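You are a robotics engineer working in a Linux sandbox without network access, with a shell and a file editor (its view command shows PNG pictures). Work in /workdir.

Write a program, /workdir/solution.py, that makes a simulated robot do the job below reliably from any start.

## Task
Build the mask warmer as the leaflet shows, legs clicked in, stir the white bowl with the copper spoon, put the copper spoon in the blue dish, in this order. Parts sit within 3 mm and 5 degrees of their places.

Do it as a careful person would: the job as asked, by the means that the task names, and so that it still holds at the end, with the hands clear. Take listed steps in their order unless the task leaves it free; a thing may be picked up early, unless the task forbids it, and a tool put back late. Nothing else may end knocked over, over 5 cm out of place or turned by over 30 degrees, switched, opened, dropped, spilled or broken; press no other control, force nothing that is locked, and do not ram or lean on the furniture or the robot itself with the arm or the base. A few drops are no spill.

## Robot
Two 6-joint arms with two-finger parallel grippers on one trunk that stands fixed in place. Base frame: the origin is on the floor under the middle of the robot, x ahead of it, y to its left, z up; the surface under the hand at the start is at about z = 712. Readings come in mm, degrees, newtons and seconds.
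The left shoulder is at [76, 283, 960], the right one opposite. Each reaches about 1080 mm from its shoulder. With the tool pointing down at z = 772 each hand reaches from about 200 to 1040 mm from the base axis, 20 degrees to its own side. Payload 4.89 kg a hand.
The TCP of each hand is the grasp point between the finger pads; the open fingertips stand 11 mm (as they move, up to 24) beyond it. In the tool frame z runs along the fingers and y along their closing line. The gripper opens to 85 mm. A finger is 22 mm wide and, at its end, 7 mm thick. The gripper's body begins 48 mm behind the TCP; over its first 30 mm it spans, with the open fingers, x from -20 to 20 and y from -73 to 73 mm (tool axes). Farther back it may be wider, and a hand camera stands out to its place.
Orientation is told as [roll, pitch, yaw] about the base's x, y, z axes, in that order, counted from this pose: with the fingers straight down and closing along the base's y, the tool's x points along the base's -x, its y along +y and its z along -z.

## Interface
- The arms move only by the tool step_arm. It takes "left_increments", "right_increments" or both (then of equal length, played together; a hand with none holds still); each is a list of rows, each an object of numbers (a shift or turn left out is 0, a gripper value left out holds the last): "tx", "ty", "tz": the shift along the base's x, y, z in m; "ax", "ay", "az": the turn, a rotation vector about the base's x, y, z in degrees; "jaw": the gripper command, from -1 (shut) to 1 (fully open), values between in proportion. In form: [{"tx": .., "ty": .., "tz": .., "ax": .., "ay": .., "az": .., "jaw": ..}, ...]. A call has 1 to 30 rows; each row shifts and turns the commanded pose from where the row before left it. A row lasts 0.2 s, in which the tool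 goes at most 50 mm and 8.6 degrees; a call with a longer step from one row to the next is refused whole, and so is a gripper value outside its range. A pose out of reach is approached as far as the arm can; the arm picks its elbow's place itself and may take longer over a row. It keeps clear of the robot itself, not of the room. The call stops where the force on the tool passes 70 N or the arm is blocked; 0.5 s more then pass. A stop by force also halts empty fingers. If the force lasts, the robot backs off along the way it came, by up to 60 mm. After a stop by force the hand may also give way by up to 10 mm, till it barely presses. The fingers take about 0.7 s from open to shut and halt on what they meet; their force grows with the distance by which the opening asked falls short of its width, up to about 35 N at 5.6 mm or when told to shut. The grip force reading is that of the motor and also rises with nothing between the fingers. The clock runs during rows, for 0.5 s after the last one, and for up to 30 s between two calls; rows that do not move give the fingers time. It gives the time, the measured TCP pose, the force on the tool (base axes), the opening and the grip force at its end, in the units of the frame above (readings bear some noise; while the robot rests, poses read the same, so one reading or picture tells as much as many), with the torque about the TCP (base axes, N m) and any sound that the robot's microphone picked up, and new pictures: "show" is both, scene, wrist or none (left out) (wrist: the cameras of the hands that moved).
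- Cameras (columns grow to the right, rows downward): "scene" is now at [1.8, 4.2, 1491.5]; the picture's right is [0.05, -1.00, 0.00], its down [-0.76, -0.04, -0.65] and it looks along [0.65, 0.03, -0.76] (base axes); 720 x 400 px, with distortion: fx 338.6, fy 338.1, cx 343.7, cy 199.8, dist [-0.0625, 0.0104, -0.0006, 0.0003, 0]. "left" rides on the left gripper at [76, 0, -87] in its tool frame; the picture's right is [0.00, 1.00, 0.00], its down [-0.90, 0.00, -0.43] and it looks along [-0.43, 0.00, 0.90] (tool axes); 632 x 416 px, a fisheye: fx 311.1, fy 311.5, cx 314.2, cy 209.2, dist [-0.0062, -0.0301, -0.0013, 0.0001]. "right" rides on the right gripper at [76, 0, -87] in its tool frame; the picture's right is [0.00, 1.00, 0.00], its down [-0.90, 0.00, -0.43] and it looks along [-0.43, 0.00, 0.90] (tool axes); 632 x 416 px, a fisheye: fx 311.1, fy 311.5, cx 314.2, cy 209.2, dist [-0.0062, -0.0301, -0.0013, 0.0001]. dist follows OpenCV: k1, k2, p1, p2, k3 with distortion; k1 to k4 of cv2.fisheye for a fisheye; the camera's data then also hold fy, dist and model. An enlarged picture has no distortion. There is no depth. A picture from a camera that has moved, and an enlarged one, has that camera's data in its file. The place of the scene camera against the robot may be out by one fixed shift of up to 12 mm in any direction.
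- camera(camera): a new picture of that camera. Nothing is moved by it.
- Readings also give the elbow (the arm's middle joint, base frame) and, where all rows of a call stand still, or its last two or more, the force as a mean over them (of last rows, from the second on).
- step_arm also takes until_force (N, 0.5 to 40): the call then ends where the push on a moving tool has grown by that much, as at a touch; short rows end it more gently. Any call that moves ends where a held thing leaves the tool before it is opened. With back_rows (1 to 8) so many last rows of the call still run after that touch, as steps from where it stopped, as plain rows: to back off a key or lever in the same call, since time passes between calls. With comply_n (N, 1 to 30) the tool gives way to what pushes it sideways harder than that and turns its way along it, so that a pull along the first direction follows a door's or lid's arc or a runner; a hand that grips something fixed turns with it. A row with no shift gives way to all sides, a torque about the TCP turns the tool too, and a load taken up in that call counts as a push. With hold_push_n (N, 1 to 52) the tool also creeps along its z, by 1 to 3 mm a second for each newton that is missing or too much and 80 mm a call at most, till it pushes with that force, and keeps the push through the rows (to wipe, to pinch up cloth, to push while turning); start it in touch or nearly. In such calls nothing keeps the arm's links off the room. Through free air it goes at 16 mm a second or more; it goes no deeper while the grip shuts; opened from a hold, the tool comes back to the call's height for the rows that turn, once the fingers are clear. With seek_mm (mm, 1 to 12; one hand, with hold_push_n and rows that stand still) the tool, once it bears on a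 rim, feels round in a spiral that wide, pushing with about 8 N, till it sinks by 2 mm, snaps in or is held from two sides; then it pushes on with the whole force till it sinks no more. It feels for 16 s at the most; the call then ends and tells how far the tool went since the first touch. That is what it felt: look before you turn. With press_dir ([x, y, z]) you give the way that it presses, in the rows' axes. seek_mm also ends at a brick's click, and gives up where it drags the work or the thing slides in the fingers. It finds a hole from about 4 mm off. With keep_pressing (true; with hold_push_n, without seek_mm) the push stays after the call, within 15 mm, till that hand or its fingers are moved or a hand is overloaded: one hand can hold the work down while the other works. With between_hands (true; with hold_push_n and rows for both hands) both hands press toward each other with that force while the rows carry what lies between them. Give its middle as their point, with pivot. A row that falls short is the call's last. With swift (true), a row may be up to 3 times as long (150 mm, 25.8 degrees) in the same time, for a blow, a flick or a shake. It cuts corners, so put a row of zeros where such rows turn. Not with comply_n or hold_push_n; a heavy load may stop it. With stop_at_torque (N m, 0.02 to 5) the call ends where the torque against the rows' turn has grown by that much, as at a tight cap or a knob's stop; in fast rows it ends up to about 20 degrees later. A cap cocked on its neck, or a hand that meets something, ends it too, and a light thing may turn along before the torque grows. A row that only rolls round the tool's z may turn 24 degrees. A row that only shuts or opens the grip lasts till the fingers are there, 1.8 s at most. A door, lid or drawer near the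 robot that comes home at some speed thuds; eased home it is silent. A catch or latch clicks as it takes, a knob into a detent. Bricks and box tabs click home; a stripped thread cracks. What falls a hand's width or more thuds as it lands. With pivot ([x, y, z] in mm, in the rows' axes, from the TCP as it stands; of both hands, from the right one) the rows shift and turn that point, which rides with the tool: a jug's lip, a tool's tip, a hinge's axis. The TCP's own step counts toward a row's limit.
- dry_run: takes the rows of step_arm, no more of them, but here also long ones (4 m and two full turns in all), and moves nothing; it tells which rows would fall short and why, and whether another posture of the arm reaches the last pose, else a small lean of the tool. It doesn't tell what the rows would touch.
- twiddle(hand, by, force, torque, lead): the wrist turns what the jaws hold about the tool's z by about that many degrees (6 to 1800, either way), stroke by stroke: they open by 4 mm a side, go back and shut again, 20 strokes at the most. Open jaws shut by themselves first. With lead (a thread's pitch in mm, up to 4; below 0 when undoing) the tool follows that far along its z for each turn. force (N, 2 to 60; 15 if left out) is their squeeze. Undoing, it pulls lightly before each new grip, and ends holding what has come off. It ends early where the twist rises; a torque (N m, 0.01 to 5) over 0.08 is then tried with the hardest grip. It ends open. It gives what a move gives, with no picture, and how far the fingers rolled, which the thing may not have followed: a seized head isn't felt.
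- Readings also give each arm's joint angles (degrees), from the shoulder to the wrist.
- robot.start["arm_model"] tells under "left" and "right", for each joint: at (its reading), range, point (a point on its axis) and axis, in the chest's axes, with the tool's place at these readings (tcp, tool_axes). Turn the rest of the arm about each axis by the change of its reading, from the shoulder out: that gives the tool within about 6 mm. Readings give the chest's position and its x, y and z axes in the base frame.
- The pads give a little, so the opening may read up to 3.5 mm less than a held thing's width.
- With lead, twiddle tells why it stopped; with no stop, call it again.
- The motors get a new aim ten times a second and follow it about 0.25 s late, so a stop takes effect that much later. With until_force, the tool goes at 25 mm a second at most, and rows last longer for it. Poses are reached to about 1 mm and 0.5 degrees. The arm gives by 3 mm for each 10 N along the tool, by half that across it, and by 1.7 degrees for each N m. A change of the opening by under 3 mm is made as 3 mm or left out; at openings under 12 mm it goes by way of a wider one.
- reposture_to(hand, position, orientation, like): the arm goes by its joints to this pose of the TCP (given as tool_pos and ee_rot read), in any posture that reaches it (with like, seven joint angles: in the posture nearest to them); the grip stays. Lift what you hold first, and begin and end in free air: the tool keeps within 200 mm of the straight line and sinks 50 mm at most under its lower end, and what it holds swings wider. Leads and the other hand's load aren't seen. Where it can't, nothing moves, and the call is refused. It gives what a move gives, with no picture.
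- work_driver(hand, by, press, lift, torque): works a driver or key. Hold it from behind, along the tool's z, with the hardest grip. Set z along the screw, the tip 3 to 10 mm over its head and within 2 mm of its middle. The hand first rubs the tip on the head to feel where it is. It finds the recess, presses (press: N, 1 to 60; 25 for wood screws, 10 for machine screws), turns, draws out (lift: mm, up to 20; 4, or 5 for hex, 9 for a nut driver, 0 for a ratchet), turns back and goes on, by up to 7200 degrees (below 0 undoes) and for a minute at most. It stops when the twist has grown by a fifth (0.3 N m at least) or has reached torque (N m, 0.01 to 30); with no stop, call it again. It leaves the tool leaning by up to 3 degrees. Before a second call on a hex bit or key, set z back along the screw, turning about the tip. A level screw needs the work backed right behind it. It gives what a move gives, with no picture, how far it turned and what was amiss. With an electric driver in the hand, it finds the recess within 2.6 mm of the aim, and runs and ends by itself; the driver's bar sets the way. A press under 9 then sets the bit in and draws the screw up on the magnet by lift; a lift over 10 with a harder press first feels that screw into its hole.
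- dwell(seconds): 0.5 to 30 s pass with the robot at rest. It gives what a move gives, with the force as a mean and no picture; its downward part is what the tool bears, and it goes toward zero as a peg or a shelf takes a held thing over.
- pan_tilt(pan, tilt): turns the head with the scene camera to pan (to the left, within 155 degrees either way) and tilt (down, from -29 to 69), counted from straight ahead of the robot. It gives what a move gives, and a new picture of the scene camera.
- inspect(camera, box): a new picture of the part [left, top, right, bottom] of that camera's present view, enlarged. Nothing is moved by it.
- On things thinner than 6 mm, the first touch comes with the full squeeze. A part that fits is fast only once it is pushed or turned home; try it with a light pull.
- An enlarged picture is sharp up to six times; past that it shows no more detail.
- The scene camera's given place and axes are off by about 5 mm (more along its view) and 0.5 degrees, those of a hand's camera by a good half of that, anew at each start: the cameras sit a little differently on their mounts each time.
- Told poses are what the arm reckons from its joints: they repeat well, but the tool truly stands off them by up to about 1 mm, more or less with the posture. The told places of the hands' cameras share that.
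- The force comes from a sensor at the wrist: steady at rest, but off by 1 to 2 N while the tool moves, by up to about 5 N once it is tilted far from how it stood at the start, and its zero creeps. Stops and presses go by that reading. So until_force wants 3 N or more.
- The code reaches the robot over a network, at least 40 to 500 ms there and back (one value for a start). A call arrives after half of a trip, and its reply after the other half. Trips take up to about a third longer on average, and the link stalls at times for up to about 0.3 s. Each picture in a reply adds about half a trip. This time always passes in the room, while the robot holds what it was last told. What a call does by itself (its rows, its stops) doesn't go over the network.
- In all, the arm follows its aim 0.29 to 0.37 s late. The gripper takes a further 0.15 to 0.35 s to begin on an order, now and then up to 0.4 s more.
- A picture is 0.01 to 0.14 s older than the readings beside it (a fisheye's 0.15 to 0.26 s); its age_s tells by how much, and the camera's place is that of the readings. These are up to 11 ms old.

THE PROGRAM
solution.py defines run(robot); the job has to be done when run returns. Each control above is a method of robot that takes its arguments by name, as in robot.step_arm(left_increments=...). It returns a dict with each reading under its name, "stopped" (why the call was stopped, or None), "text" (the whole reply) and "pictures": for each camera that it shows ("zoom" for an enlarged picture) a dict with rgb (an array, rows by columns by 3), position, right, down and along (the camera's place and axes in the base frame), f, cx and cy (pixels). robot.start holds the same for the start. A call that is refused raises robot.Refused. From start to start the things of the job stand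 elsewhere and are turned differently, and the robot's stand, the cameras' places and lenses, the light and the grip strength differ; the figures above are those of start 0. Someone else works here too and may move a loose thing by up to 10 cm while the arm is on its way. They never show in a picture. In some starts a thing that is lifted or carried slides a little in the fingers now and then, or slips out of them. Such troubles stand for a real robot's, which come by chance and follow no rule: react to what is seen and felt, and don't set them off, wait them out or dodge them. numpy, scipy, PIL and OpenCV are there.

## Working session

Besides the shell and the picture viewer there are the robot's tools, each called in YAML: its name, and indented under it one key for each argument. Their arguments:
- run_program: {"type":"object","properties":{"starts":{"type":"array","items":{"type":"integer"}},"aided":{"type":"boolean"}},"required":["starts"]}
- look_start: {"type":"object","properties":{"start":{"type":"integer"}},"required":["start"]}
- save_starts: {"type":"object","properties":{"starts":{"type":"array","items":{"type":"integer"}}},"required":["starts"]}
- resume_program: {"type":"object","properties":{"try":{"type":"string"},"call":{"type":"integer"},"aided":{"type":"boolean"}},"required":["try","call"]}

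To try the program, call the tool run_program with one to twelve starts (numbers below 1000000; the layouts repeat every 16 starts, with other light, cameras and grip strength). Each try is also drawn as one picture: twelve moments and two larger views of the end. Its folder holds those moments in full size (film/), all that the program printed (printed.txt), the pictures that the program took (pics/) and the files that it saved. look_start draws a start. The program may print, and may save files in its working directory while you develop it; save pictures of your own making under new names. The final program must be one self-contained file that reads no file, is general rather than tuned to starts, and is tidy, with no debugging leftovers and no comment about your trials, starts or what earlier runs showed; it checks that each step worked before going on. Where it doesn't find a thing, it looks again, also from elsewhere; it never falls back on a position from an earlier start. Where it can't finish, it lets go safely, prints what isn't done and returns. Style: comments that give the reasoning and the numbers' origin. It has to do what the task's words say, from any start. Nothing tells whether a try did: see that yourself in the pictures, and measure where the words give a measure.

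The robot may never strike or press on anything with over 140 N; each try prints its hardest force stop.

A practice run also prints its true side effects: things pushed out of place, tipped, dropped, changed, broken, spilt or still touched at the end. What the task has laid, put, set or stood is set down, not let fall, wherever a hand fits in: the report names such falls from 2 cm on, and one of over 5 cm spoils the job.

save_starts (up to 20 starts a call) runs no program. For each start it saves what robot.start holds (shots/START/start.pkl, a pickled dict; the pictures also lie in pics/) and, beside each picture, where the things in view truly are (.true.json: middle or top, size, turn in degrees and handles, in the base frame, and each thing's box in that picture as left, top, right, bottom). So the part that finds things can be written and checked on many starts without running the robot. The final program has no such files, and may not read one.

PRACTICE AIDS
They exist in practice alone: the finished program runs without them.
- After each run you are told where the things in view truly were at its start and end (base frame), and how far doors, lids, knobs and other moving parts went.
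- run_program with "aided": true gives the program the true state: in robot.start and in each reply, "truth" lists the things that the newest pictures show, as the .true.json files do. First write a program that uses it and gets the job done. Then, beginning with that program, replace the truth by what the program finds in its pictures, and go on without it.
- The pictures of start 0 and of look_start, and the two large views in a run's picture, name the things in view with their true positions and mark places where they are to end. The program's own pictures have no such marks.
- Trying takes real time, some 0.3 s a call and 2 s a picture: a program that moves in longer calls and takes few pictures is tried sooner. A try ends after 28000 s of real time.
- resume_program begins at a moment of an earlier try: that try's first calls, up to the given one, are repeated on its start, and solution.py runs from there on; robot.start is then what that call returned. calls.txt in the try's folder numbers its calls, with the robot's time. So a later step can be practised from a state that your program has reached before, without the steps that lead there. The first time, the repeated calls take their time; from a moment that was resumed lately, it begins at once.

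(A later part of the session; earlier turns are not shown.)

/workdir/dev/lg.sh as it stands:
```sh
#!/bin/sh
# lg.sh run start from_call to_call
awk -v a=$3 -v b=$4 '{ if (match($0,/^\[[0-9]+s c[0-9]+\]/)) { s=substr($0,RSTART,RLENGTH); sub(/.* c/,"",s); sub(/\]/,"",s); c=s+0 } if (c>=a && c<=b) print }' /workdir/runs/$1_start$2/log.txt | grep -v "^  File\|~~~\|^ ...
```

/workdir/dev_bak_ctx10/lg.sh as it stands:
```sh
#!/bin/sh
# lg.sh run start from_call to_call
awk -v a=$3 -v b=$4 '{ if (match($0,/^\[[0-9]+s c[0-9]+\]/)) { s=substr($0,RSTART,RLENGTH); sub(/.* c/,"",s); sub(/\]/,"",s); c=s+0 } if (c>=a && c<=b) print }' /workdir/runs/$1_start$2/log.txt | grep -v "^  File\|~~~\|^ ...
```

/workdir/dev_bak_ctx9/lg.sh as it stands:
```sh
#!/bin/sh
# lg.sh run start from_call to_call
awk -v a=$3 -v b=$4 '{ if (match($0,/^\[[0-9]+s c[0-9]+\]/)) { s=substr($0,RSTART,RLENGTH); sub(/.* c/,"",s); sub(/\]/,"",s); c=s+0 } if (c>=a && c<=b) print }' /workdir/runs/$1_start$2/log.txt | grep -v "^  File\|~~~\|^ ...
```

run_program:
  starts: [110,111,112,113,114,115,116,117,118,119,120,121]

```text
start 110: the program ran to its end; ended at 824 s after 324 calls; force stops 0; side effects: none; picture: runs/056_start110/film.png
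truly, at the start (base frame, mm): red candle cup middle [606.0, 62.0, 727.0], turned 113.0 degrees; beeswax candle middle [457.0, -58.0, 732.0], turned 109.0 degrees; warming plate middle [994.0, 86.0, 721.0], turned 139.0 degrees; white bowl middle [657.0, -145.0, 744.0], turned -30.0 degrees; brass leg middle [894.0, 324.0, 765.0], turned -22.0 degrees; brass leg middle [875.0, 278.0, 765.0], turned -22.0 degrees; brass leg middle [857.0, 231.0, 765.0], turned -22.0 degrees; brass leg middle [838.0, 185.0, 765.0], turned -22.0 degrees; copper spoon middle [704.0, 61.0, 720.0], turned 46.0 degrees; blue dish top [553.0, -244.0, 715.0], turned -41.0 degrees; blue dish middle [553.0, -244.0, 719.0], turned -41.0 degrees; honey tin middle [418.0, -312.0, 722.0], turned -135.0 degrees; wrapped shea bar middle [482.0, -368.0, 722.0], turned -127.0 degrees; flat oil bottle middle [547.0, -424.0, 721.0], turned -55.0 degrees
truly, at the end (base frame, mm): red candle cup middle [804.0, -40.0, 734.0], turned 127.0 degrees; beeswax candle middle [804.0, -41.0, 743.0], turned 124.0 degrees; warming plate middle [803.0, -40.0, 807.0], turned 135.0 degrees; white bowl middle [804.0, -40.0, 835.0], turned -15.0 degrees; brass leg middle [730.0, -40.0, 766.0], turned -61.0 degrees; brass leg middle [803.0, 34.0, 766.0], turned -31.0 degrees; brass leg middle [803.0, -113.0, 766.0], turned -45.0 degrees; brass leg middle [877.0, -40.0, 766.0], turned -30.0 degrees; copper spoon middle [554.0, -246.0, 724.0], turned -39.0 degrees; blue dish top [553.0, -244.0, 715.0], turned -41.0 degrees; pink gift box left side middle [374.0, -640.0, 713.0], turned to 0.0 degrees (shut 90.0, open 0.0); pink gift box middle [295.0, -562.0, 713.0], turned 135.0 degrees; pink gift box left back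 ear middle [306.0, -707.0, 713.0], turned to 0.0 degrees (shut 90.0, open 0.0); pink gift box back wall middle [228.0, -629.0, 713.0], turned to -0.0 degrees (shut 90.0, open 0.0)
truly, parts that move: pink gift box left side turns from 90 (shut) to 0 (open) degrees: 0 at the start, 0 to 0 on the way, 0 at the end; pink gift box left back ear turns from 90 (shut) to 0 (open) degrees: 0 at the start, 0 to 0 on the way, 0 at the end; pink gift box back wall turns from 90 (shut) to 0 (open) degrees: -0 at the start, -0 to -0 on the way, -0 at the end; pink gift box right front ear turns from 90 (shut) to 0 (open) degrees: -0 at the start, -0 to -0 on the way, -0 at the end; pink gift box inner wall turns from 90 (shut) to 0 (open) degrees: 0 at the start, 0 to 0 on the way, 0 at the end; pink gift box wall top turns from 90 (shut) to 0 (open) degrees: -0 at the start, -0 to -0 on the way, -0 at the end
cpu 97 ['[86s c26] the cup is no longer there'] | The job is done.

start 111: the program ran to its end; ended at 704 s after 295 calls; force stops 0; side effects: none; picture: runs/056_start111/film.png
truly, at the start (base frame, mm): red candle cup middle [489.0, 11.0, 727.0], turned -105.0 degrees; beeswax candle middle [463.0, -78.0, 732.0], turned 138.0 degrees; warming plate middle [902.0, 134.0, 721.0], turned -153.0 degrees; white bowl middle [596.0, -160.0, 744.0], turned -44.0 degrees; brass leg middle [839.0, 287.0, 765.0], turned -38.0 degrees; brass leg middle [808.0, 248.0, 765.0], turned -38.0 degrees; brass leg middle [778.0, 208.0, 765.0], turned -38.0 degrees; brass leg middle [747.0, 169.0, 765.0], turned -38.0 degrees; copper spoon middle [597.0, 102.0, 720.0], turned -132.0 degrees; blue dish top [421.0, -207.0, 715.0], turned -54.0 degrees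; leg block middle [793.0, 228.0, 722.0], turned -128.0 degrees; blue dish middle [421.0, -207.0, 719.0], turned -54.0 degrees; warmer base middle [697.0, -4.0, 722.0], turned -135.0 degrees; wrapped shea bar middle [375.0, -333.0, 722.0], turned -127.0 degrees; flat oil bottle middle [441.0, -389.0, 721.0], turned -55.0 degrees; honey tin middle [312.0, -276.0, 722.0], turned -135.0 degrees
truly, at the end (base frame, mm): red candle cup middle [697.0, -3.0, 734.0], turned -105.0 degrees; beeswax candle middle [697.0, -4.0, 743.0], turned 151.0 degrees; warming plate middle [697.0, -4.0, 807.0], turned -135.0 degrees; white bowl middle [696.0, -4.0, 835.0], turned -28.0 degrees; brass leg middle [623.0, -3.0, 766.0], turned -78.0 degrees; brass leg middle [697.0, 70.0, 766.0], turned -43.0 degrees; brass leg middle [697.0, -77.0, 766.0], turned -57.0 degrees; brass leg middle [770.0, -3.0, 766.0], turned -42.0 degrees; copper spoon middle [421.0, -204.0, 724.0], turned 126.0 degrees; blue dish top [421.0, -207.0, 715.0], turned -54.0 degrees; second window handle middle [732.0, -652.0, 1077.0], turned to 0.0 degrees (shut 0.0, open 90.0); pink gift box left side middle [268.0, -605.0, 713.0], turned to 0.0 degrees (shut 90.0, open 0.0); pink gift box left front ear middle [336.0, -536.0, 713.0], turned to -0.0 degrees (shut 90.0, open 0.0)
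truly, parts that move: second window handle turns from 0 (shut) to 90 (open) degrees: 0 at the start, 0 to 0 on the way, 0 at the end; pink gift box left side turns from 90 (shut) to 0 (open) degrees: 0 at the start, 0 to 0 on the way, 0 at the end; pink gift box left front ear turns from 90 (shut) to 0 (open) degrees: -0 at the start, -0 to -0 on the way, -0 at the end; pink gift box inner wall turns from 90 (shut) to 0 (open) degrees: 0 at the start, 0 to 0 on the way, 0 at the end; pink gift box wall top turns from 90 (shut) to 0 (open) degrees: -0 at the start, -0 to -0 on the way, -0 at the end
cpu 85 ['[415s c187] stopped in row 5 (left hand): the held thing left the tool; the'] | The job is done.

start 112: the program ran to its end; ended at 599 s after 267 calls; force stops 0; side effects: none; picture: runs/056_start112/film.png
truly, at the start (base frame, mm): red candle cup middle [580.0, -33.0, 727.0], turned 127.0 degrees; beeswax candle middle [462.0, -5.0, 732.0], turned 83.0 degrees; warming plate middle [963.0, 150.0, 721.0], turned 45.0 degrees; white bowl middle [645.0, -150.0, 744.0], turned -42.0 degrees; brass leg middle [901.0, 318.0, 765.0], turned -69.0 degrees; brass leg middle [854.0, 300.0, 765.0], turned -69.0 degrees; brass leg middle [808.0, 282.0, 765.0], turned -69.0 degrees; brass leg middle [761.0, 263.0, 765.0], turned -69.0 degrees; copper spoon middle [648.0, 102.0, 720.0], turned 61.0 degrees; blue dish top [536.0, -241.0, 715.0], turned -39.0 degrees; blue dish middle [536.0, -241.0, 719.0], turned -39.0 degrees; wrapped shea bar middle [446.0, -333.0, 722.0], turned -127.0 degrees; flat oil bottle middle [512.0, -389.0, 721.0], turned -55.0 degrees; honey tin middle [383.0, -276.0, 722.0], turned -135.0 degrees; warmer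 base middle [768.0, -4.0, 722.0], turned -135.0 degrees; pink gift box inner wall middle [366.0, -420.0, 713.0], turned to 0.0 degrees (shut 90.0, open 0.0)
truly, at the end (base frame, mm): red candle cup middle [767.0, -4.0, 734.0], turned 141.0 degrees; beeswax candle middle [768.0, -4.0, 743.0], turned 98.0 degrees; warming plate middle [769.0, -4.0, 807.0], turned -45.0 degrees; white bowl middle [768.0, -6.0, 835.0], turned -27.0 degrees; brass leg middle [694.0, -4.0, 766.0], turned -106.0 degrees; brass leg middle [768.0, 69.0, 766.0], turned -91.0 degrees; brass leg middle [768.0, -78.0, 766.0], turned -91.0 degrees; brass leg middle [841.0, -4.0, 766.0], turned -74.0 degrees; copper spoon middle [537.0, -243.0, 724.0], turned -38.0 degrees; blue dish top [536.0, -241.0, 715.0], turned -39.0 degrees; pink gift box left side middle [338.0, -605.0, 713.0], turned to 0.0 degrees (shut 90.0, open 0.0); pink gift box left back ear middle [271.0, -672.0, 713.0], turned to 0.0 degrees (shut 90.0, open 0.0)
truly, parts that move: pink gift box inner wall turns from 90 (shut) to 0 (open) degrees: 0 at the start, 0 to 0 on the way, 0 at the end; pink gift box left side turns from 90 (shut) to 0 (open) degrees: 0 at the start, 0 to 0 on the way, 0 at the end; pink gift box left back ear turns from 90 (shut) to 0 (open) degrees: 0 at the start, 0 to 0 on the way, 0 at the end; pink gift box wall top turns from 90 (shut) to 0 (open) degrees: -0 at the start, -0 to -0 on the way, -0 at the end
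cpu 64 [] | The job is done.

start 113: the program ran to its end; ended at 625 s after 266 calls; force stops 0; side effects: none; picture: runs/056_start113/film.png
truly, at the start (base frame, mm): red candle cup middle [525.0, 36.0, 727.0], turned 102.0 degrees; beeswax candle middle [658.0, 188.0, 732.0], turned -63.0 degrees; warming plate middle [999.0, 140.0, 721.0], turned 133.0 degrees; white bowl middle [614.0, -35.0, 744.0], turned -48.0 degrees; brass leg middle [920.0, 400.0, 765.0], turned -47.0 degrees; brass leg middle [883.0, 366.0, 765.0], turned -47.0 degrees; brass leg middle [847.0, 332.0, 765.0], turned -47.0 degrees; brass leg middle [810.0, 298.0, 765.0], turned -47.0 degrees; copper spoon middle [737.0, 166.0, 720.0], turned 45.0 degrees; blue dish top [555.0, -187.0, 715.0], turned -41.0 degrees; blue dish middle [555.0, -187.0, 719.0], turned -41.0 degrees; honey tin middle [418.0, -241.0, 722.0], turned -135.0 degrees; wrapped shea bar middle [482.0, -298.0, 722.0], turned -127.0 degrees; flat oil bottle middle [548.0, -354.0, 721.0], turned -55.0 degrees; warmer base middle [803.0, 31.0, 722.0], turned -135.0 degrees
truly, at the end (base frame, mm): red candle cup middle [803.0, 31.0, 734.0], turned 116.0 degrees; beeswax candle middle [804.0, 31.0, 743.0], turned -63.0 degrees; warming plate middle [803.0, 32.0, 807.0], turned 134.0 degrees; white bowl middle [804.0, 30.0, 835.0], turned -50.0 degrees; brass leg middle [729.0, 31.0, 766.0], turned -75.0 degrees; brass leg middle [803.0, 105.0, 766.0], turned -74.0 degrees; brass leg middle [803.0, -42.0, 766.0], turned -78.0 degrees; brass leg middle [876.0, 31.0, 766.0], turned -63.0 degrees; copper spoon middle [556.0, -190.0, 724.0], turned -42.0 degrees; blue dish top [555.0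, -187.0, 715.0], turned -41.0 degrees; pink gift box left back ear middle [306.0, -636.0, 713.0], turned to 0.0 degrees (shut 90.0, open 0.0); pink gift box left side middle [374.0, -569.0, 713.0], turned to 0.0 degrees (shut 90.0, open 0.0)
truly, parts that move: pink gift box left back ear turns from 90 (shut) to 0 (open) degrees: 0 at the start, 0 to 0 on the way, 0 at the end; pink gift box left side turns from 90 (shut) to 0 (open) degrees: 0 at the start, 0 to 0 on the way, 0 at the end; pink gift box inner wall turns from 90 (shut) to 0 (open) degrees: 0 at the start, 0 to 0 on the way, 0 at the end; pink gift box wall top turns from 90 (shut) to 0 (open) degrees: -0 at the start, -0 to -0 on the way, -0 at the end
cpu 65 [] | The job is done.

start 114: the program ran to its end; ended at 831 s after 311 calls; force stops 0; side effects: none; picture: runs/056_start114/film.png
truly, at the start (base frame, mm): red candle cup middle [446.0, -98.0, 727.0], turned 139.0 degrees; beeswax candle middle [384.0, -167.0, 732.0], turned -36.0 degrees; warming plate middle [898.0, 80.0, 721.0], turned 164.0 degrees; white bowl middle [536.0, -250.0, 744.0], turned -60.0 degrees; brass leg middle [775.0, 164.0, 765.0], turned -61.0 degrees; brass leg middle [731.0, 140.0, 765.0], turned -61.0 degrees; brass leg middle [687.0, 116.0, 765.0], turned -61.0 degrees; brass leg middle [644.0, 92.0, 765.0], turned -61.0 degrees; copper spoon middle [533.0, 0.0, 720.0], turned 87.0 degrees; blue dish top [372.0, -306.0, 715.0], turned -40.0 degrees; leaflet middle [766.0, -386.0, 845.0], turned -142.0 degrees; leg block middle [709.0, 128.0, 722.0], turned -151.0 degrees; warmer base middle [662.0, -110.0, 722.0], turned -135.0 degrees
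truly, at the end (base frame, mm): red candle cup middle [662.0, -106.0, 734.0], turned 156.0 degrees; beeswax candle middle [661.0, -106.0, 743.0], turned -18.0 degrees; warming plate middle [661.0, -105.0, 807.0], turned 137.0 degrees; white bowl middle [660.0, -105.0, 835.0], turned -42.0 degrees; brass leg middle [588.0, -108.0, 766.0], turned -74.0 degrees; brass leg middle [659.0, -32.0, 766.0], turned -74.0 degrees; brass leg middle [665.0, -179.0, 766.0], turned -74.0 degrees; copper spoon middle [372.0, -306.0, 724.0], turned -38.0 degrees; blue dish top [372.0, -306.0, 715.0], turned -40.0 degrees; second window handle middle [696.0, -758.0, 1077.0], turned to 0.0 degrees (shut 0.0, open 90.0); pink gift box left front ear middle [301.0, -642.0, 713.0], turned to -0.0 degrees (shut 90.0, open 0.0)
truly, parts that move: pink gift box left front ear turns from 90 (shut) to 0 (open) degrees: -0 at the start, -0 to -0 on the way, -0 at the end; pink gift box inner wall turns from 90 (shut) to 0 (open) degrees: 0 at the start, 0 to 0 on the way, 0 at the end; second window handle turns from 0 (shut) to 90 (open) degrees: 0 at the start, 0 to 0 on the way, 0 at the end; pink gift box right front ear turns from 90 (shut) to 0 (open) degrees: -0 at the start, -0 to -0 on the way, -0 at the end; pink gift box wall top turns from 90 (shut) to 0 (open) degrees: -0 at the start, -0 to -0 on the way, -0 at the end
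cpu 104 [] | The job is done.

start 115: the program ran to its end; ended at 689 s after 267 calls; force stops 0; side effects: none; picture: runs/056_start115/film.png
truly, at the start (base frame, mm): red candle cup middle [593.0, -43.0, 727.0], turned 33.0 degrees; beeswax candle middle [599.0, 66.0, 732.0], turned -105.0 degrees; warming plate middle [967.0, 117.0, 721.0], turned 62.0 degrees; white bowl middle [664.0, -142.0, 744.0], turned 40.0 degrees; brass leg middle [892.0, 292.0, 765.0], turned -46.0 degrees; brass leg middle [856.0, 257.0, 765.0], turned -46.0 degrees; brass leg middle [820.0, 223.0, 765.0], turned -46.0 degrees; brass leg middle [784.0, 188.0, 765.0], turned -46.0 degrees; copper spoon middle [715.0, 69.0, 720.0], turned 37.0 degrees; blue dish top [539.0, -254.0, 715.0], turned -34.0 degrees; blue dish middle [539.0, -254.0, 719.0], turned -34.0 degrees; wrapped shea bar middle [482.0, -368.0, 722.0], turned -127.0 degrees; honey tin middle [418.0, -312.0, 722.0], turned -135.0 degrees; flat oil bottle middle [547.0, -424.0, 721.0], turned -55.0 degrees; pink gift box inner wall middle [402.0, -456.0, 713.0], turned to 0.0 degrees (shut 90.0, open 0.0); pink gift box wall top middle [382.0, -475.0, 713.0], turned to -0.0 degrees (shut 90.0, open 0.0)
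truly, at the end (base frame, mm): red candle cup middle [801.0, -39.0, 734.0], turned 47.0 degrees; beeswax candle middle [802.0, -40.0, 743.0], turned -121.0 degrees; warming plate middle [802.0, -39.0, 807.0], turned 45.0 degrees; white bowl middle [803.0, -39.0, 835.0], turned 39.0 degrees; brass leg middle [728.0, -38.0, 766.0], turned -77.0 degrees; brass leg middle [802.0, 35.0, 766.0], turned -63.0 degrees; brass leg middle [801.0, -112.0, 766.0], turned -77.0 degrees; brass leg middle [875.0, -40.0, 766.0], turned -63.0 degrees; copper spoon middle [540.0, -257.0, 724.0], turned -35.0 degrees; blue dish top [539.0, -254.0, 715.0], turned -34.0 degrees; pink gift box left side middle [374.0, -640.0, 713.0], turned to 0.0 degrees (shut 90.0, open 0.0); pink gift box middle [295.0, -562.0, 713.0], turned 135.0 degrees; pink gift box left back ear middle [306.0, -707.0, 713.0], turned to 0.0 degrees (shut 90.0, open 0.0); pink gift box back wall middle [228.0, -629.0, 713.0], turned to -0.0 degrees (shut 90.0, open 0.0)
truly, parts that move: pink gift box inner wall turns from 90 (shut) to 0 (open) degrees: 0 at the start, 0 to 0 on the way, 0 at the end; pink gift box wall top turns from 90 (shut) to 0 (open) degrees: -0 at the start, -0 to -0 on the way, -0 at the end; pink gift box left side turns from 90 (shut) to 0 (open) degrees: 0 at the start, 0 to 0 on the way, 0 at the end; pink gift box left back ear turns from 90 (shut) to 0 (open) degrees: 0 at the start, 0 to 0 on the way, 0 at the end; pink gift box back wall turns from 90 (shut) to 0 (open) degrees: -0 at the start, -0 to -0 on the way, -0 at the end
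cpu 63 [] | The job is done.

start 116: the program ran to its end; ended at 655 s after 266 calls; force stops 0; side effects: none; picture: runs/056_start116/film.png
truly, at the start (base frame, mm): red candle cup middle [501.0, -40.0, 727.0], turned -76.0 degrees; beeswax candle middle [463.0, 25.0, 732.0], turned 66.0 degrees; warming plate middle [920.0, 146.0, 721.0], turned -4.0 degrees; white bowl middle [621.0, -111.0, 744.0], turned 25.0 degrees; brass leg middle [885.0, 370.0, 765.0], turned -57.0 degrees; brass leg middle [843.0, 343.0, 765.0], turned -57.0 degrees; brass leg middle [801.0, 316.0, 765.0], turned -57.0 degrees; brass leg middle [759.0, 289.0, 765.0], turned -57.0 degrees; copper spoon middle [611.0, 160.0, 720.0], turned -120.0 degrees; blue dish top [490.0, -185.0, 715.0], turned -42.0 degrees; leaflet middle [924.0, -222.0, 845.0], turned -130.0 degrees; leg block middle [822.0, 329.0, 722.0], turned -147.0 degrees; blue dish middle [490.0, -185.0, 719.0], turned -42.0 degrees; flat oil bottle middle [477.0, -354.0, 721.0], turned -55.0 degrees; warmer base middle [733.0, 31.0, 722.0], turned -135.0 degrees; wrapped shea bar middle [411.0, -298.0, 722.0], turned -127.0 degrees
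truly, at the end (base frame, mm): red candle cup middle [732.0, 30.0, 734.0], turned -61.0 degrees; beeswax candle middle [733.0, 30.0, 743.0], turned 81.0 degrees; warming plate middle [731.0, 31.0, 807.0], turned -45.0 degrees; white bowl middle [731.0, 31.0, 835.0], turned 40.0 degrees; brass leg middle [659.0, 31.0, 766.0], turned -89.0 degrees; brass leg middle [732.0, 105.0, 766.0], turned -74.0 degrees; brass leg middle [732.0, -42.0, 766.0], turned -88.0 degrees; brass leg middle [806.0, 31.0, 766.0], turned -73.0 degrees; copper spoon middle [488.0, -185.0, 724.0], turned 138.0 degrees; blue dish top [490.0, -185.0, 715.0], turned -42.0 degrees; pink gift box left side middle [303.0, -569.0, 713.0], turned to 0.0 degrees (shut 90.0, open 0.0); second window handle middle [767.0, -617.0, 1077.0], turned to 0.0 degrees (shut 0.0, open 90.0); pink gift box left back ear middle [235.0, -636.0, 713.0], turned to 0.0 degrees (shut 90.0, open 0.0)
truly, parts that move: pink gift box left side turns from 90 (shut) to 0 (open) degrees: 0 at the start, 0 to 0 on the way, 0 at the end; pink gift box inner wall turns from 90 (shut) to 0 (open) degrees: 0 at the start, 0 to 0 on the way, 0 at the end; pink gift box wall top turns from 90 (shut) to 0 (open) degrees: -0 at the start, -0 to -0 on the way, -0 at the end; pink gift box left back ear turns from 90 (shut) to 0 (open) degrees: 0 at the start, 0 to 0 on the way, 0 at the end; second window handle turns from 0 (shut) to 90 (open) degrees: 0 at the start, 0 to 0 on the way, 0 at the end
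cpu 71 [] | The job is done.

start 117: the program ran to its end; ended at 223 s after 86 calls; force stops 0; side effects: none; picture: runs/056_start117/film.png
truly, at the start (base frame, mm): red candle cup middle [396.0, -48.0, 727.0], turned 104.0 degrees; beeswax candle middle [502.0, 161.0, 732.0], turned 141.0 degrees; warming plate middle [808.0, 85.0, 721.0], turned -137.0 degrees; white bowl middle [537.0, -183.0, 744.0], turned 62.0 degrees; brass leg middle [781.0, 356.0, 765.0], turned -25.0 degrees; brass leg middle [760.0, 311.0, 765.0], turned -25.0 degrees; brass leg middle [739.0, 265.0, 765.0], turned -25.0 degrees; brass leg middle [718.0, 220.0, 765.0], turned -25.0 degrees; copper spoon middle [557.0, 87.0, 720.0], turned 44.0 degrees; blue dish top [386.0, -249.0, 715.0], turned -41.0 degrees; leaflet middle [857.0, -153.0, 845.0], turned -136.0 degrees; leg block middle [749.0, 288.0, 722.0], turned -115.0 degrees; warmer base middle [626.0, -4.0, 722.0], turned -135.0 degrees
truly, at the end (base frame, mm): red candle cup middle [397.0, -48.0, 727.0], turned 109.0 degrees; beeswax candle middle [502.0, 161.0, 732.0], turned 141.0 degrees; warming plate middle [808.0, 85.0, 721.0], turned -137.0 degrees; white bowl middle [537.0, -183.0, 744.0], turned 62.0 degrees; brass leg middle [781.0, 356.0, 765.0], turned -25.0 degrees; brass leg middle [760.0, 311.0, 765.0], turned -25.0 degrees; brass leg middle [739.0, 265.0, 765.0], turned -25.0 degrees; brass leg middle [718.0, 220.0, 765.0], turned -25.0 degrees; copper spoon middle [557.0, 87.0, 720.0], turned 44.0 degrees; blue dish top [386.0, -249.0, 715.0], turned -41.0 degrees; second window handle middle [661.0, -652.0, 1077.0], turned to 0.0 degrees (shut 0.0, open 90.0); second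 window sash middle [522.0, -898.0, 1390.0], turned to 0.0 degrees (shut 0.0, open 80.0); pink gift box left front ear middle [266.0, -536.0, 713.0], turned to -0.0 degrees (shut 90.0, open 0.0)
truly, parts that move: second window sash turns from 0 (shut) to 80 (open) degrees: 0 at the start, 0 to 0 on the way, 0 at the end; pink gift box inner wall turns from 90 (shut) to 0 (open) degrees: 0 at the start, 0 to 0 on the way, 0 at the end; second window handle turns from 0 (shut) to 90 (open) degrees: 0 at the start, 0 to 0 on the way, 0 at the end; pink gift box left front ear turns from 90 (shut) to 0 (open) degrees: -0 at the start, -0 to -0 on the way, -0 at the end
cpu 42 ['[91s c32] stopped in row 7 (left hand): the held thing left the tool; the c', '[140s c49] the cup is no longer there', '[154s c56] the cup is no longer there', '[169s c63] the cup is no longer there', '[183s c70] the cup is no longer there', '[198s c77] the cup is no longer there', '[212s c84] the cup is no longer there'] | Not done: set the cup in the base; set the candle in the cup; keep the spoon within reach; click in

start 118: the program ran to its end; ended at 669 s after 281 calls; force stops 0; side effects: none; picture: runs/056_start118/film.png
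truly, at the start (base frame, mm): red candle cup middle [394.0, -52.0, 727.0], turned -57.0 degrees; beeswax candle middle [433.0, 25.0, 732.0], turned 4.0 degrees; warming plate middle [803.0, 92.0, 721.0], turned -145.0 degrees; white bowl middle [547.0, -179.0, 744.0], turned 115.0 degrees; brass leg middle [766.0, 299.0, 765.0], turned -31.0 degrees; brass leg middle [741.0, 256.0, 765.0], turned -31.0 degrees; brass leg middle [715.0, 213.0, 765.0], turned -31.0 degrees; brass leg middle [689.0, 170.0, 765.0], turned -31.0 degrees; copper spoon middle [578.0, 76.0, 720.0], turned 41.0 degrees; blue dish top [367.0, -253.0, 715.0], turned -43.0 degrees; leaflet middle [783.0, -268.0, 845.0], turned -129.0 degrees; warmer base middle [662.0, -39.0, 722.0], turned -135.0 degrees; leg block middle [728.0, 235.0, 722.0], turned -121.0 degrees; flat oil bottle middle [406.0, -424.0, 721.0], turned -55.0 degrees; blue dish middle [367.0, -253.0, 719.0], turned -43.0 degrees; wrapped shea bar middle [340.0, -368.0, 722.0], turned -127.0 degrees
truly, at the end (base frame, mm): red candle cup middle [662.0, -40.0, 734.0], turned -42.0 degrees; beeswax candle middle [662.0, -39.0, 743.0], turned -11.0 degrees; warming plate middle [662.0, -40.0, 807.0], turned -135.0 degrees; white bowl middle [662.0, -39.0, 835.0], turned 128.0 degrees; brass leg middle [588.0, -40.0, 766.0], turned -60.0 degrees; brass leg middle [662.0, 34.0, 766.0], turned -45.0 degrees; brass leg middle [662.0, -113.0, 766.0], turned -61.0 degrees; brass leg middle [735.0, -39.0, 766.0], turned -45.0 degrees; copper spoon middle [366.0, -251.0, 724.0], turned 137.0 degrees; blue dish top [367.0, -253.0, 715.0], turned -43.0 degrees; second window handle middle [697.0, -687.0, 1077.0], turned to 0.0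 degrees (shut 0.0, open 90.0); pink gift box left front ear middle [301.0, -571.0, 713.0], turned to -0.0 degrees (shut 90.0, open 0.0); pink gift box left side middle [232.0, -640.0, 713.0], turned to 0.0 degrees (shut 90.0, open 0.0)
truly, parts that move: pink gift box left front ear turns from 90 (shut) to 0 (open) degrees: -0 at the start, -0 to -0 on the way, -0 at the end; pink gift box left side turns from 90 (shut) to 0 (open) degrees: 0 at the start, 0 to 0 on the way, 0 at the end; pink gift box inner wall turns from 90 (shut) to 0 (open) degrees: 0 at the start, 0 to 0 on the way, 0 at the end; pink gift box wall top turns from 90 (shut) to 0 (open) degrees: -0 at the start, -0 to -0 on the way, -0 at the end; second window handle turns from 0 (shut) to 90 (open) degrees: 0 at the start, 0 to 0 on the way, 0 at the end
cpu 61 ['[131s c49] the candle is no longer there'] | The job is done.

start 119: the program ran to its end; ended at 752 s after 316 calls; force stops 0; side effects: none; picture: runs/056_start119/film.png
truly, at the start (base frame, mm): red candle cup middle [435.0, -36.0, 727.0], turned -125.0 degrees; beeswax candle middle [483.0, 76.0, 732.0], turned 111.0 degrees; warming plate middle [874.0, 86.0, 721.0], turned 122.0 degrees; white bowl middle [595.0, -152.0, 744.0], turned -1.0 degrees; brass leg middle [839.0, 327.0, 765.0], turned -35.0 degrees; brass leg middle [811.0, 286.0, 765.0], turned -35.0 degrees; brass leg middle [782.0, 245.0, 765.0], turned -35.0 degrees; brass leg middle [754.0, 204.0, 765.0], turned -35.0 degrees; copper spoon middle [631.0, 128.0, 720.0], turned 58.0 degrees; blue dish top [370.0, -168.0, 715.0], turned -34.0 degrees; blue dish middle [370.0, -168.0, 719.0], turned -34.0 degrees; warmer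 base middle [697.0, -4.0, 722.0], turned -135.0 degrees; leaflet middle [879.0, -202.0, 845.0], turned -136.0 degrees; wrapped shea bar middle [375.0, -333.0, 722.0], turned -127.0 degrees; flat oil bottle middle [441.0, -389.0, 721.0], turned -55.0 degrees; honey tin middle [312.0, -276.0, 722.0], turned -135.0 degrees
truly, at the end (base frame, mm): red candle cup middle [696.0, -4.0, 734.0], turned -118.0 degrees; beeswax candle middle [695.0, -5.0, 743.0], turned 110.0 degrees; warming plate middle [695.0, -4.0, 807.0], turned 135.0 degrees; white bowl middle [695.0, -6.0, 835.0], turned 13.0 degrees; brass leg middle [623.0, -4.0, 766.0], turned -78.0 degrees; brass leg middle [697.0, 69.0, 766.0], turned -44.0 degrees; brass leg middle [697.0, -78.0, 766.0], turned -57.0 degrees; copper spoon middle [369.0, -168.0, 724.0], turned 145.0 degrees; blue dish top [370.0, -168.0, 715.0], turned -34.0 degrees; second window handle middle [732.0, -652.0, 1077.0], turned to 0.0 degrees (shut 0.0, open 90.0); pink gift box left side middle [268.0, -605.0, 713.0], turned to 0.0 degrees (shut 90.0, open 0.0); pink gift box left front ear middle [336.0, -536.0, 713.0], turned to -0.0 degrees (shut 90.0, open 0.0)
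truly, parts that move: second window handle turns from 0 (shut) to 90 (open) degrees: 0 at the start, 0 to 0 on the way, 0 at the end; pink gift box left side turns from 90 (shut) to 0 (open) degrees: 0 at the start, 0 to 0 on the way, 0 at the end; pink gift box left front ear turns from 90 (shut) to 0 (open) degrees: -0 at the start, -0 to -0 on the way, -0 at the end; pink gift box inner wall turns from 90 (shut) to 0 (open) degrees: 0 at the start, 0 to 0 on the way, 0 at the end; pink gift box wall top turns from 90 (shut) to 0 (open) degrees: -0 at the start, -0 to -0 on the way, -0 at the end; pink gift box right front ear turns from 90 (shut) to 0 (open) degrees: -0 at the start, -0 to -0 on the way, -0 at the end
cpu 128 ['[84s c27] the cup is no longer there'] | The job is done.

start 120: the program ran to its end; ended at 726 s after 282 calls; force stops 0; side effects: none; picture: runs/056_start120/film.png
truly, at the start (base frame, mm): red candle cup middle [549.0, -94.0, 727.0], turned 27.0 degrees; beeswax candle middle [464.0, -51.0, 732.0], turned 40.0 degrees; warming plate middle [997.0, 149.0, 721.0], turned 74.0 degrees; white bowl middle [685.0, -172.0, 744.0], turned 158.0 degrees; brass leg middle [921.0, 298.0, 765.0], turned -38.0 degrees; brass leg middle [891.0, 258.0, 765.0], turned -38.0 degrees; brass leg middle [860.0, 219.0, 765.0], turned -38.0 degrees; brass leg middle [829.0, 179.0, 765.0], turned -38.0 degrees; copper spoon middle [627.0, 135.0, 720.0], turned 41.0 degrees; blue dish top [553.0, -272.0, 715.0], turned -52.0 degrees; blue dish middle [553.0, -272.0, 719.0], turned -52.0 degrees; wrapped shea bar middle [446.0, -333.0, 722.0], turned -127.0 degrees; honey tin middle [383.0, -276.0, 722.0], turned -135.0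 degrees; leg block middle [875.0, 238.0, 722.0], turned -128.0 degrees; flat oil bottle middle [512.0, -389.0, 721.0], turned -55.0 degrees
truly, at the end (base frame, mm): red candle cup middle [766.0, -5.0, 734.0], turned 42.0 degrees; beeswax candle middle [767.0, -5.0, 743.0], turned 61.0 degrees; warming plate middle [766.0, -5.0, 807.0], turned 45.0 degrees; white bowl middle [767.0, -6.0, 835.0], turned 175.0 degrees; brass leg middle [693.0, -4.0, 766.0], turned -81.0 degrees; brass leg middle [767.0, 69.0, 766.0], turned -42.0 degrees; brass leg middle [767.0, -78.0, 766.0], turned -57.0 degrees; brass leg middle [840.0, -5.0, 766.0], turned -43.0 degrees; copper spoon middle [542.0, -270.0, 724.0], turned -55.0 degrees; blue dish top [553.0, -272.0, 715.0], turned -52.0 degrees; pink gift box left side middle [338.0, -605.0, 713.0], turned to 0.0 degrees (shut 90.0, open 0.0); pink gift box left back ear middle [271.0, -672.0, 713.0], turned to 0.0 degrees (shut 90.0, open 0.0)
truly, parts that move: pink gift box left side turns from 90 (shut) to 0 (open) degrees: 0 at the start, 0 to 0 on the way, 0 at the end; pink gift box left back ear turns from 90 (shut) to 0 (open) degrees: 0 at the start, 0 to 0 on the way, 0 at the end; pink gift box inner wall turns from 90 (shut) to 0 (open) degrees: 0 at the start, 0 to 0 on the way, 0 at the end; pink gift box wall top turns from 90 (shut) to 0 (open) degrees: -0 at the start, -0 to -0 on the way, -0 at the end
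cpu 100 ['[88s c27] the cup is no longer there'] | The job is done.

start 121: the program ran to its end; ended at 603 s after 265 calls; force stops 0; side effects: none; picture: runs/056_start121/film.png
truly, at the start (base frame, mm): red candle cup middle [364.0, -101.0, 727.0], turned 2.0 degrees; beeswax candle middle [446.0, -68.0, 732.0], turned -54.0 degrees; warming plate middle [820.0, 42.0, 721.0], turned -73.0 degrees; white bowl middle [545.0, -258.0, 744.0], turned 34.0 degrees; brass leg middle [759.0, 237.0, 765.0], turned -36.0 degrees; brass leg middle [729.0, 197.0, 765.0], turned -36.0 degrees; brass leg middle [699.0, 156.0, 765.0], turned -36.0 degrees; brass leg middle [670.0, 116.0, 765.0], turned -36.0 degrees; copper spoon middle [515.0, 52.0, 720.0], turned 64.0 degrees; blue dish top [324.0, -249.0, 715.0], turned -38.0 degrees; leaflet middle [867.0, -258.0, 845.0], turned -132.0 degrees; leg block middle [714.0, 177.0, 722.0], turned -126.0 degrees; second window handle middle [661.0, -723.0, 1077.0], turned to 0.0 degrees (shut 0.0, open 90.0); warmer base middle [627.0, -75.0, 722.0], turned -135.0 degrees
truly, at the end (base frame, mm): red candle cup middle [626.0, -74.0, 734.0], turned 18.0 degrees; beeswax candle middle [626.0, -75.0, 743.0], turned -39.0 degrees; warming plate middle [625.0, -75.0, 807.0], turned -45.0 degrees; white bowl middle [625.0, -76.0, 835.0], turned 50.0 degrees; brass leg middle [553.0, -75.0, 766.0], turned -60.0 degrees; brass leg middle [626.0, -1.0, 766.0], turned -60.0 degrees; brass leg middle [626.0, -148.0, 766.0], turned -60.0 degrees; copper spoon middle [326.0, -247.0, 724.0], turned 142.0 degrees; blue dish top [324.0, -249.0, 715.0], turned -38.0 degrees; second window handle middle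 [661.0, -723.0, 1077.0], turned to 0.0 degrees (shut 0.0, open 90.0); pink gift box left front ear middle [266.0, -606.0, 713.0], turned to -0.0 degrees (shut 90.0, open 0.0)
truly, parts that move: second window handle turns from 0 (shut) to 90 (open) degrees: 0 at the start, 0 to 0 on the way, 0 at the end; pink gift box left front ear turns from 90 (shut) to 0 (open) degrees: -0 at the start, -0 to -0 on the way, -0 at the end; pink gift box inner wall turns from 90 (shut) to 0 (open) degrees: 0 at the start, 0 to 0 on the way, 0 at the end; pink gift box wall top turns from 90 (shut) to 0 (open) degrees: -0 at the start, -0 to -0 on the way, -0 at the end
cpu 67 [] | The job is done.
```

```bash
cd /workdir/dev; ./lg.sh 056 117 18 64 200; echo; ./lg.sh 056 114 30 130 200 | grep -i "base\|spiral\|first touch\|snap" | cut -c1-220 | head -30
```

```text
[61s c18] #3 calibrate base ok (627.9,-6.0,712.4 y45.4 t0.2) d=[0.1 1. 0.1] r=[-0.2 -0.1 -0.4] ag=0.86/355 col=1.00
[67s c20] #4 calibrate base ok (630.0,-3.2,712.3 y45.4 t0.2) d=[-0.8 -0.2 -0. ] r=[ 0. -0.2 -0.4] ag=0.84/355 col=1.00
[67s c20] calibrate (([ 1.2, 1.4, 0.1, -0.1, 0.1, -0. ]), '(627.4,-3.5,712.3 y45.5 t0.0)')
[77s c24] #5 spot cup ok (399.5,-47.2,712.3 y-1.7 t0.0) d=[ 1.7 -1.4 0. ] r=[ 0. 0. -1.7] ag=1.00/202 col=0.66
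[77s c24] pick ('cup', '(399.5,-47.2,712.3 y-0.0 t0.0)', ([-41., 463., -4.]), [[0.0, 0.0, -1.0], [0.0, 0.0, 37.2]], 'camx', np.float64(-0.7))
[83s c27] #6 confirm cup ok (397.9,-49.0,712.3 y-0.0 t0.0) d=[-1.6 -1.8 0. ] r=[ 0. 0. -0.] ag=0.95/199 col=0.75
[87s c29] creep (False, ([ 0.2, -0.1, -0.6]), [0.2, 0.3, 0.5], '')
[87s c30] #7 confirm cup ok (397.8,-49.1,712.3 y0.0 t0.0) d=[-0.1 -0.1 0. ] r=[0. 0. 0.] ag=0.91/199 col=0.78
[90s c31] [398.0, -49.2, 749.3] w 47.5 g 44.8 F [0.7, -0.1, 0.5] []
[91s c32] [398.0, -49.3, 774.5] w 36.5 g 0.2 F [0.5, 0.0, -0.2] ['stopped in row 7 (left hand): the held thing left the tool; the commanded pose is now the measured one']
[91s c32] TROUBLE stopped in row 7 (left hand): the held thing left the tool; the commanded pose is now the measured one
Trouble (set the cup in the base): stopped in row 7 (left hand): the held thing left the tool; the commanded pose is now the measured one
[92s c33] [398.0, -49.3, 774.5] w 0.0 g 36.2 F [0.3, -0.1, -0.2] []
[101s c37] #8 spot base ok (628.8,-2.4,712.3 y45.5 t0.0) d=[-0. -0.4 0. ] r=[ 0. 0. -0.3] ag=1.00/355 col=1.00
 ranked cup 1 [(0.86, '(399.7,-47.0,712.3 y-1.6 t0.0)'), (0.75, '(400.5,-47.5,711.0 y-0.1 t0.9)'), (0.55, '(396.3,-43.4,722.3 y-2.7 t0.0)')]
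[112s c42] #9 borne_out cup ok (398.6,-49.3,712.3 y-2.5 t0.0) d=[-1.1 -2.3 0. ] r=[ 0. 0. -0.9] ag=0.99/203 col=0.80
[112s c42] #10 borne_out cup ok (398.3,-50.1,711.0 y-0.0 t0.6) d=[-2.1 -2.6 -0. ] r=[-0.3 0.8 0. ] ag=0.97/203 col=0.80
[112s c42] #11 borne_out cup NO (397.2,-44.6,722.3 y-2.6 t0.0) d=[ 0.9 -1.2 0. ] r=[0. 0. 0.1] ag=0.33/202 col=0.73
[112s c42] #12 borne_out cup ok (398.3,-50.1,711.1 y0.7 t0.8) d=[-0.7 -3.8 -7.6] r=[3.1 4.7 1.8] ag=0.98/203 col=0.83
[112s c42] #13 borne_out cup NO (392.3,-41.0,732.3 y0.0 t0.0) d=[ 0.7 -0.5 0. ] r=[0. 0. 0.] ag=0.12/201 col=0.46
[112s c42] #14 borne_out cup ok (398.6,-49.7,712.3 y4.9 t0.8) d=[ 4.9 -6.5 -15.1] r=[2.2 1.1 4.8] ag=0.98/203 col=0.80
 ranked cup 1 [(0.88, '(398.6,-49.3,712.3 y-2.5 t0.0)'), (0.74, '(398.3,-50.1,711.0 y-0.0 t0.6)'), (0.71, '(398.3,-50.1,711.1 y0.7 t0.8)')]
[126s c46] #15 borne_out cup NO (398.8,-48.2,712.3 y-1.6 t0.0) d=[-0.9 -1.2 0. ] r=[ 0. 0. -0.1] ag=0.70/400 col=0.66
[126s c46] #16 borne_out cup ok (398.0,-47.3,715.4 y-4.9 t0.5) d=[-2.5 0.2 4.4] r=[ 0.3 0.3 -4.8] ag=0.84/399 col=0.68
[126s c46] #17 borne_out cup NO (396.8,-44.8,722.3 y-2.7 t0.0) d=[ 0.5 -1.4 0. ] r=[0. 0. 0.] ag=0.44/399 col=0.58
[126s c46] #18 borne_out cup ok (398.0,-47.3,715.4 y-9.8 t0.5) d=[-1. -1. -3.2] r=[ 4.2 3.9 -8.6] ag=0.83/399 col=0.66
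[126s c46] #19 borne_out cup NO (392.1,-40.0,732.3 y0.1 t0.0) d=[0.5 0.5 0. ] r=[0. 0. 0.1] ag=0.25/398 col=0.58
[126s c46] #20 borne_out cup ok (398.0,-47.3,715.4 y-1.7 t0.5) d=[ 4.3 -4.1 -11.9] r=[ 3. 0.4 -1.8] ag=0.83/399 col=0.66
 ranked cup 2 [(0.67, '(398.0,-47.3,715.4 y-4.9 t0.5)'), (0.63, '(398.0,-47.3,715.4 y-9.8 t0.5)'), (0.63, '(398.0,-47.3,715.4 y-1.7 t0.5)')]
[126s c46] seek ('cup', '(398.0,-47.3,715.4 y-4.9 t0.5)')
[126s c46] pick ('cup', '(398.0,-47.3,715.4 y-4.9 t0.5)', ([-41., 461., 6.]), [[0.0, 0.0, -1.0], [0.0, 0.0, 37.2]], 'camx', np.float64(-0.9))
[140s c49] #21 confirm cup NO (397.7,-48.1,715.4 y-5.5 t0.5) d=[-0.3 -0.8 0. ] r=[ 0. 0. -0.6] ag=0.54/199 col=0.64
[140s c49] TROUBLE the cup is no longer there
Trouble (set the cup in the base): the cup is no longer there
[148s c53] #22 spot cup ok (398.7,-46.1,715.4 y-2.7 t0.0) d=[ 0.7 -1.6 0. ] r=[ 0. 0. -2.7] ag=0.88/203 col=0.68
[148s c53] pick ('cup', '(398.7,-46.1,715.4 y-4.9 t0.0)', ([-41., 462., 6.]), [[0.0, 0.0, -1.0], [0.0, 0.0, 37.2]], 'camx', np.float64(-0.9))
[154s c56] #23 confirm cup NO (397.5,-47.6,715.4 y-4.8 t0.0) d=[-1.2 -1.5 0. ] r=[0. 0. 0.] ag=0.41/199 col=0.75
[154s c56] TROUBLE the cup is no longer there
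Trouble (set the cup in the base): the cup is no longer there
[162s c60] #24 spot cup ok (398.7,-46.0,715.4 y-4.4 t0.0) d=[ 1.4 -1.3 0. ] r=[ 0. 0. -4.4] ag=0.85/202 col=0.69
[162s c60] pick ('cup', '(398.7,-46.0,715.4 y-4.9 t0.0)', ([-41., 462., 6.]), [[0.0, 0.0, -1.0], [0.0, 0.0, 37.2]], 'camx', np.float64(-0.9))
[169s c63] #25 confirm cup NO (397.4,-47.3,715.4 y-5.1 t0.0) d=[-1.3 -1.3 0. ] r=[ 0. 0. -0.2] ag=0.49/199 col=0.81
[169s c63] TROUBLE the cup is no longer there
Trouble (set the cup in the base): the cup is no longer there

[109s c36] #9 confirm base ok (662.8,-111.0,711.7 y45.3 t0.0) d=[ 0.6 -0.8 0. ] r=[0. 0. 0.1] ag=0.88/234 col=0.96
[187s c73] #20 spot base ok (663.2,-109.5,711.7 y45.3 t0.0) d=[0.5 0.1 0. ] r=[ 0. 0. -0.6] ag=0.99/322 col=1.00
[296s c117] #33 confirm base ok (662.4,-111.1,711.7 y45.2 t0.0) d=[-0.9 -1.5 0. ] r=[ 0. 0. -0.1] ag=0.92/238 col=0.98
[309s c122] [735.7, -110.3, 786.5] w 14.0 g 40.8 F [-3.6, 4.5, 27.6] ['heard: snap']
```

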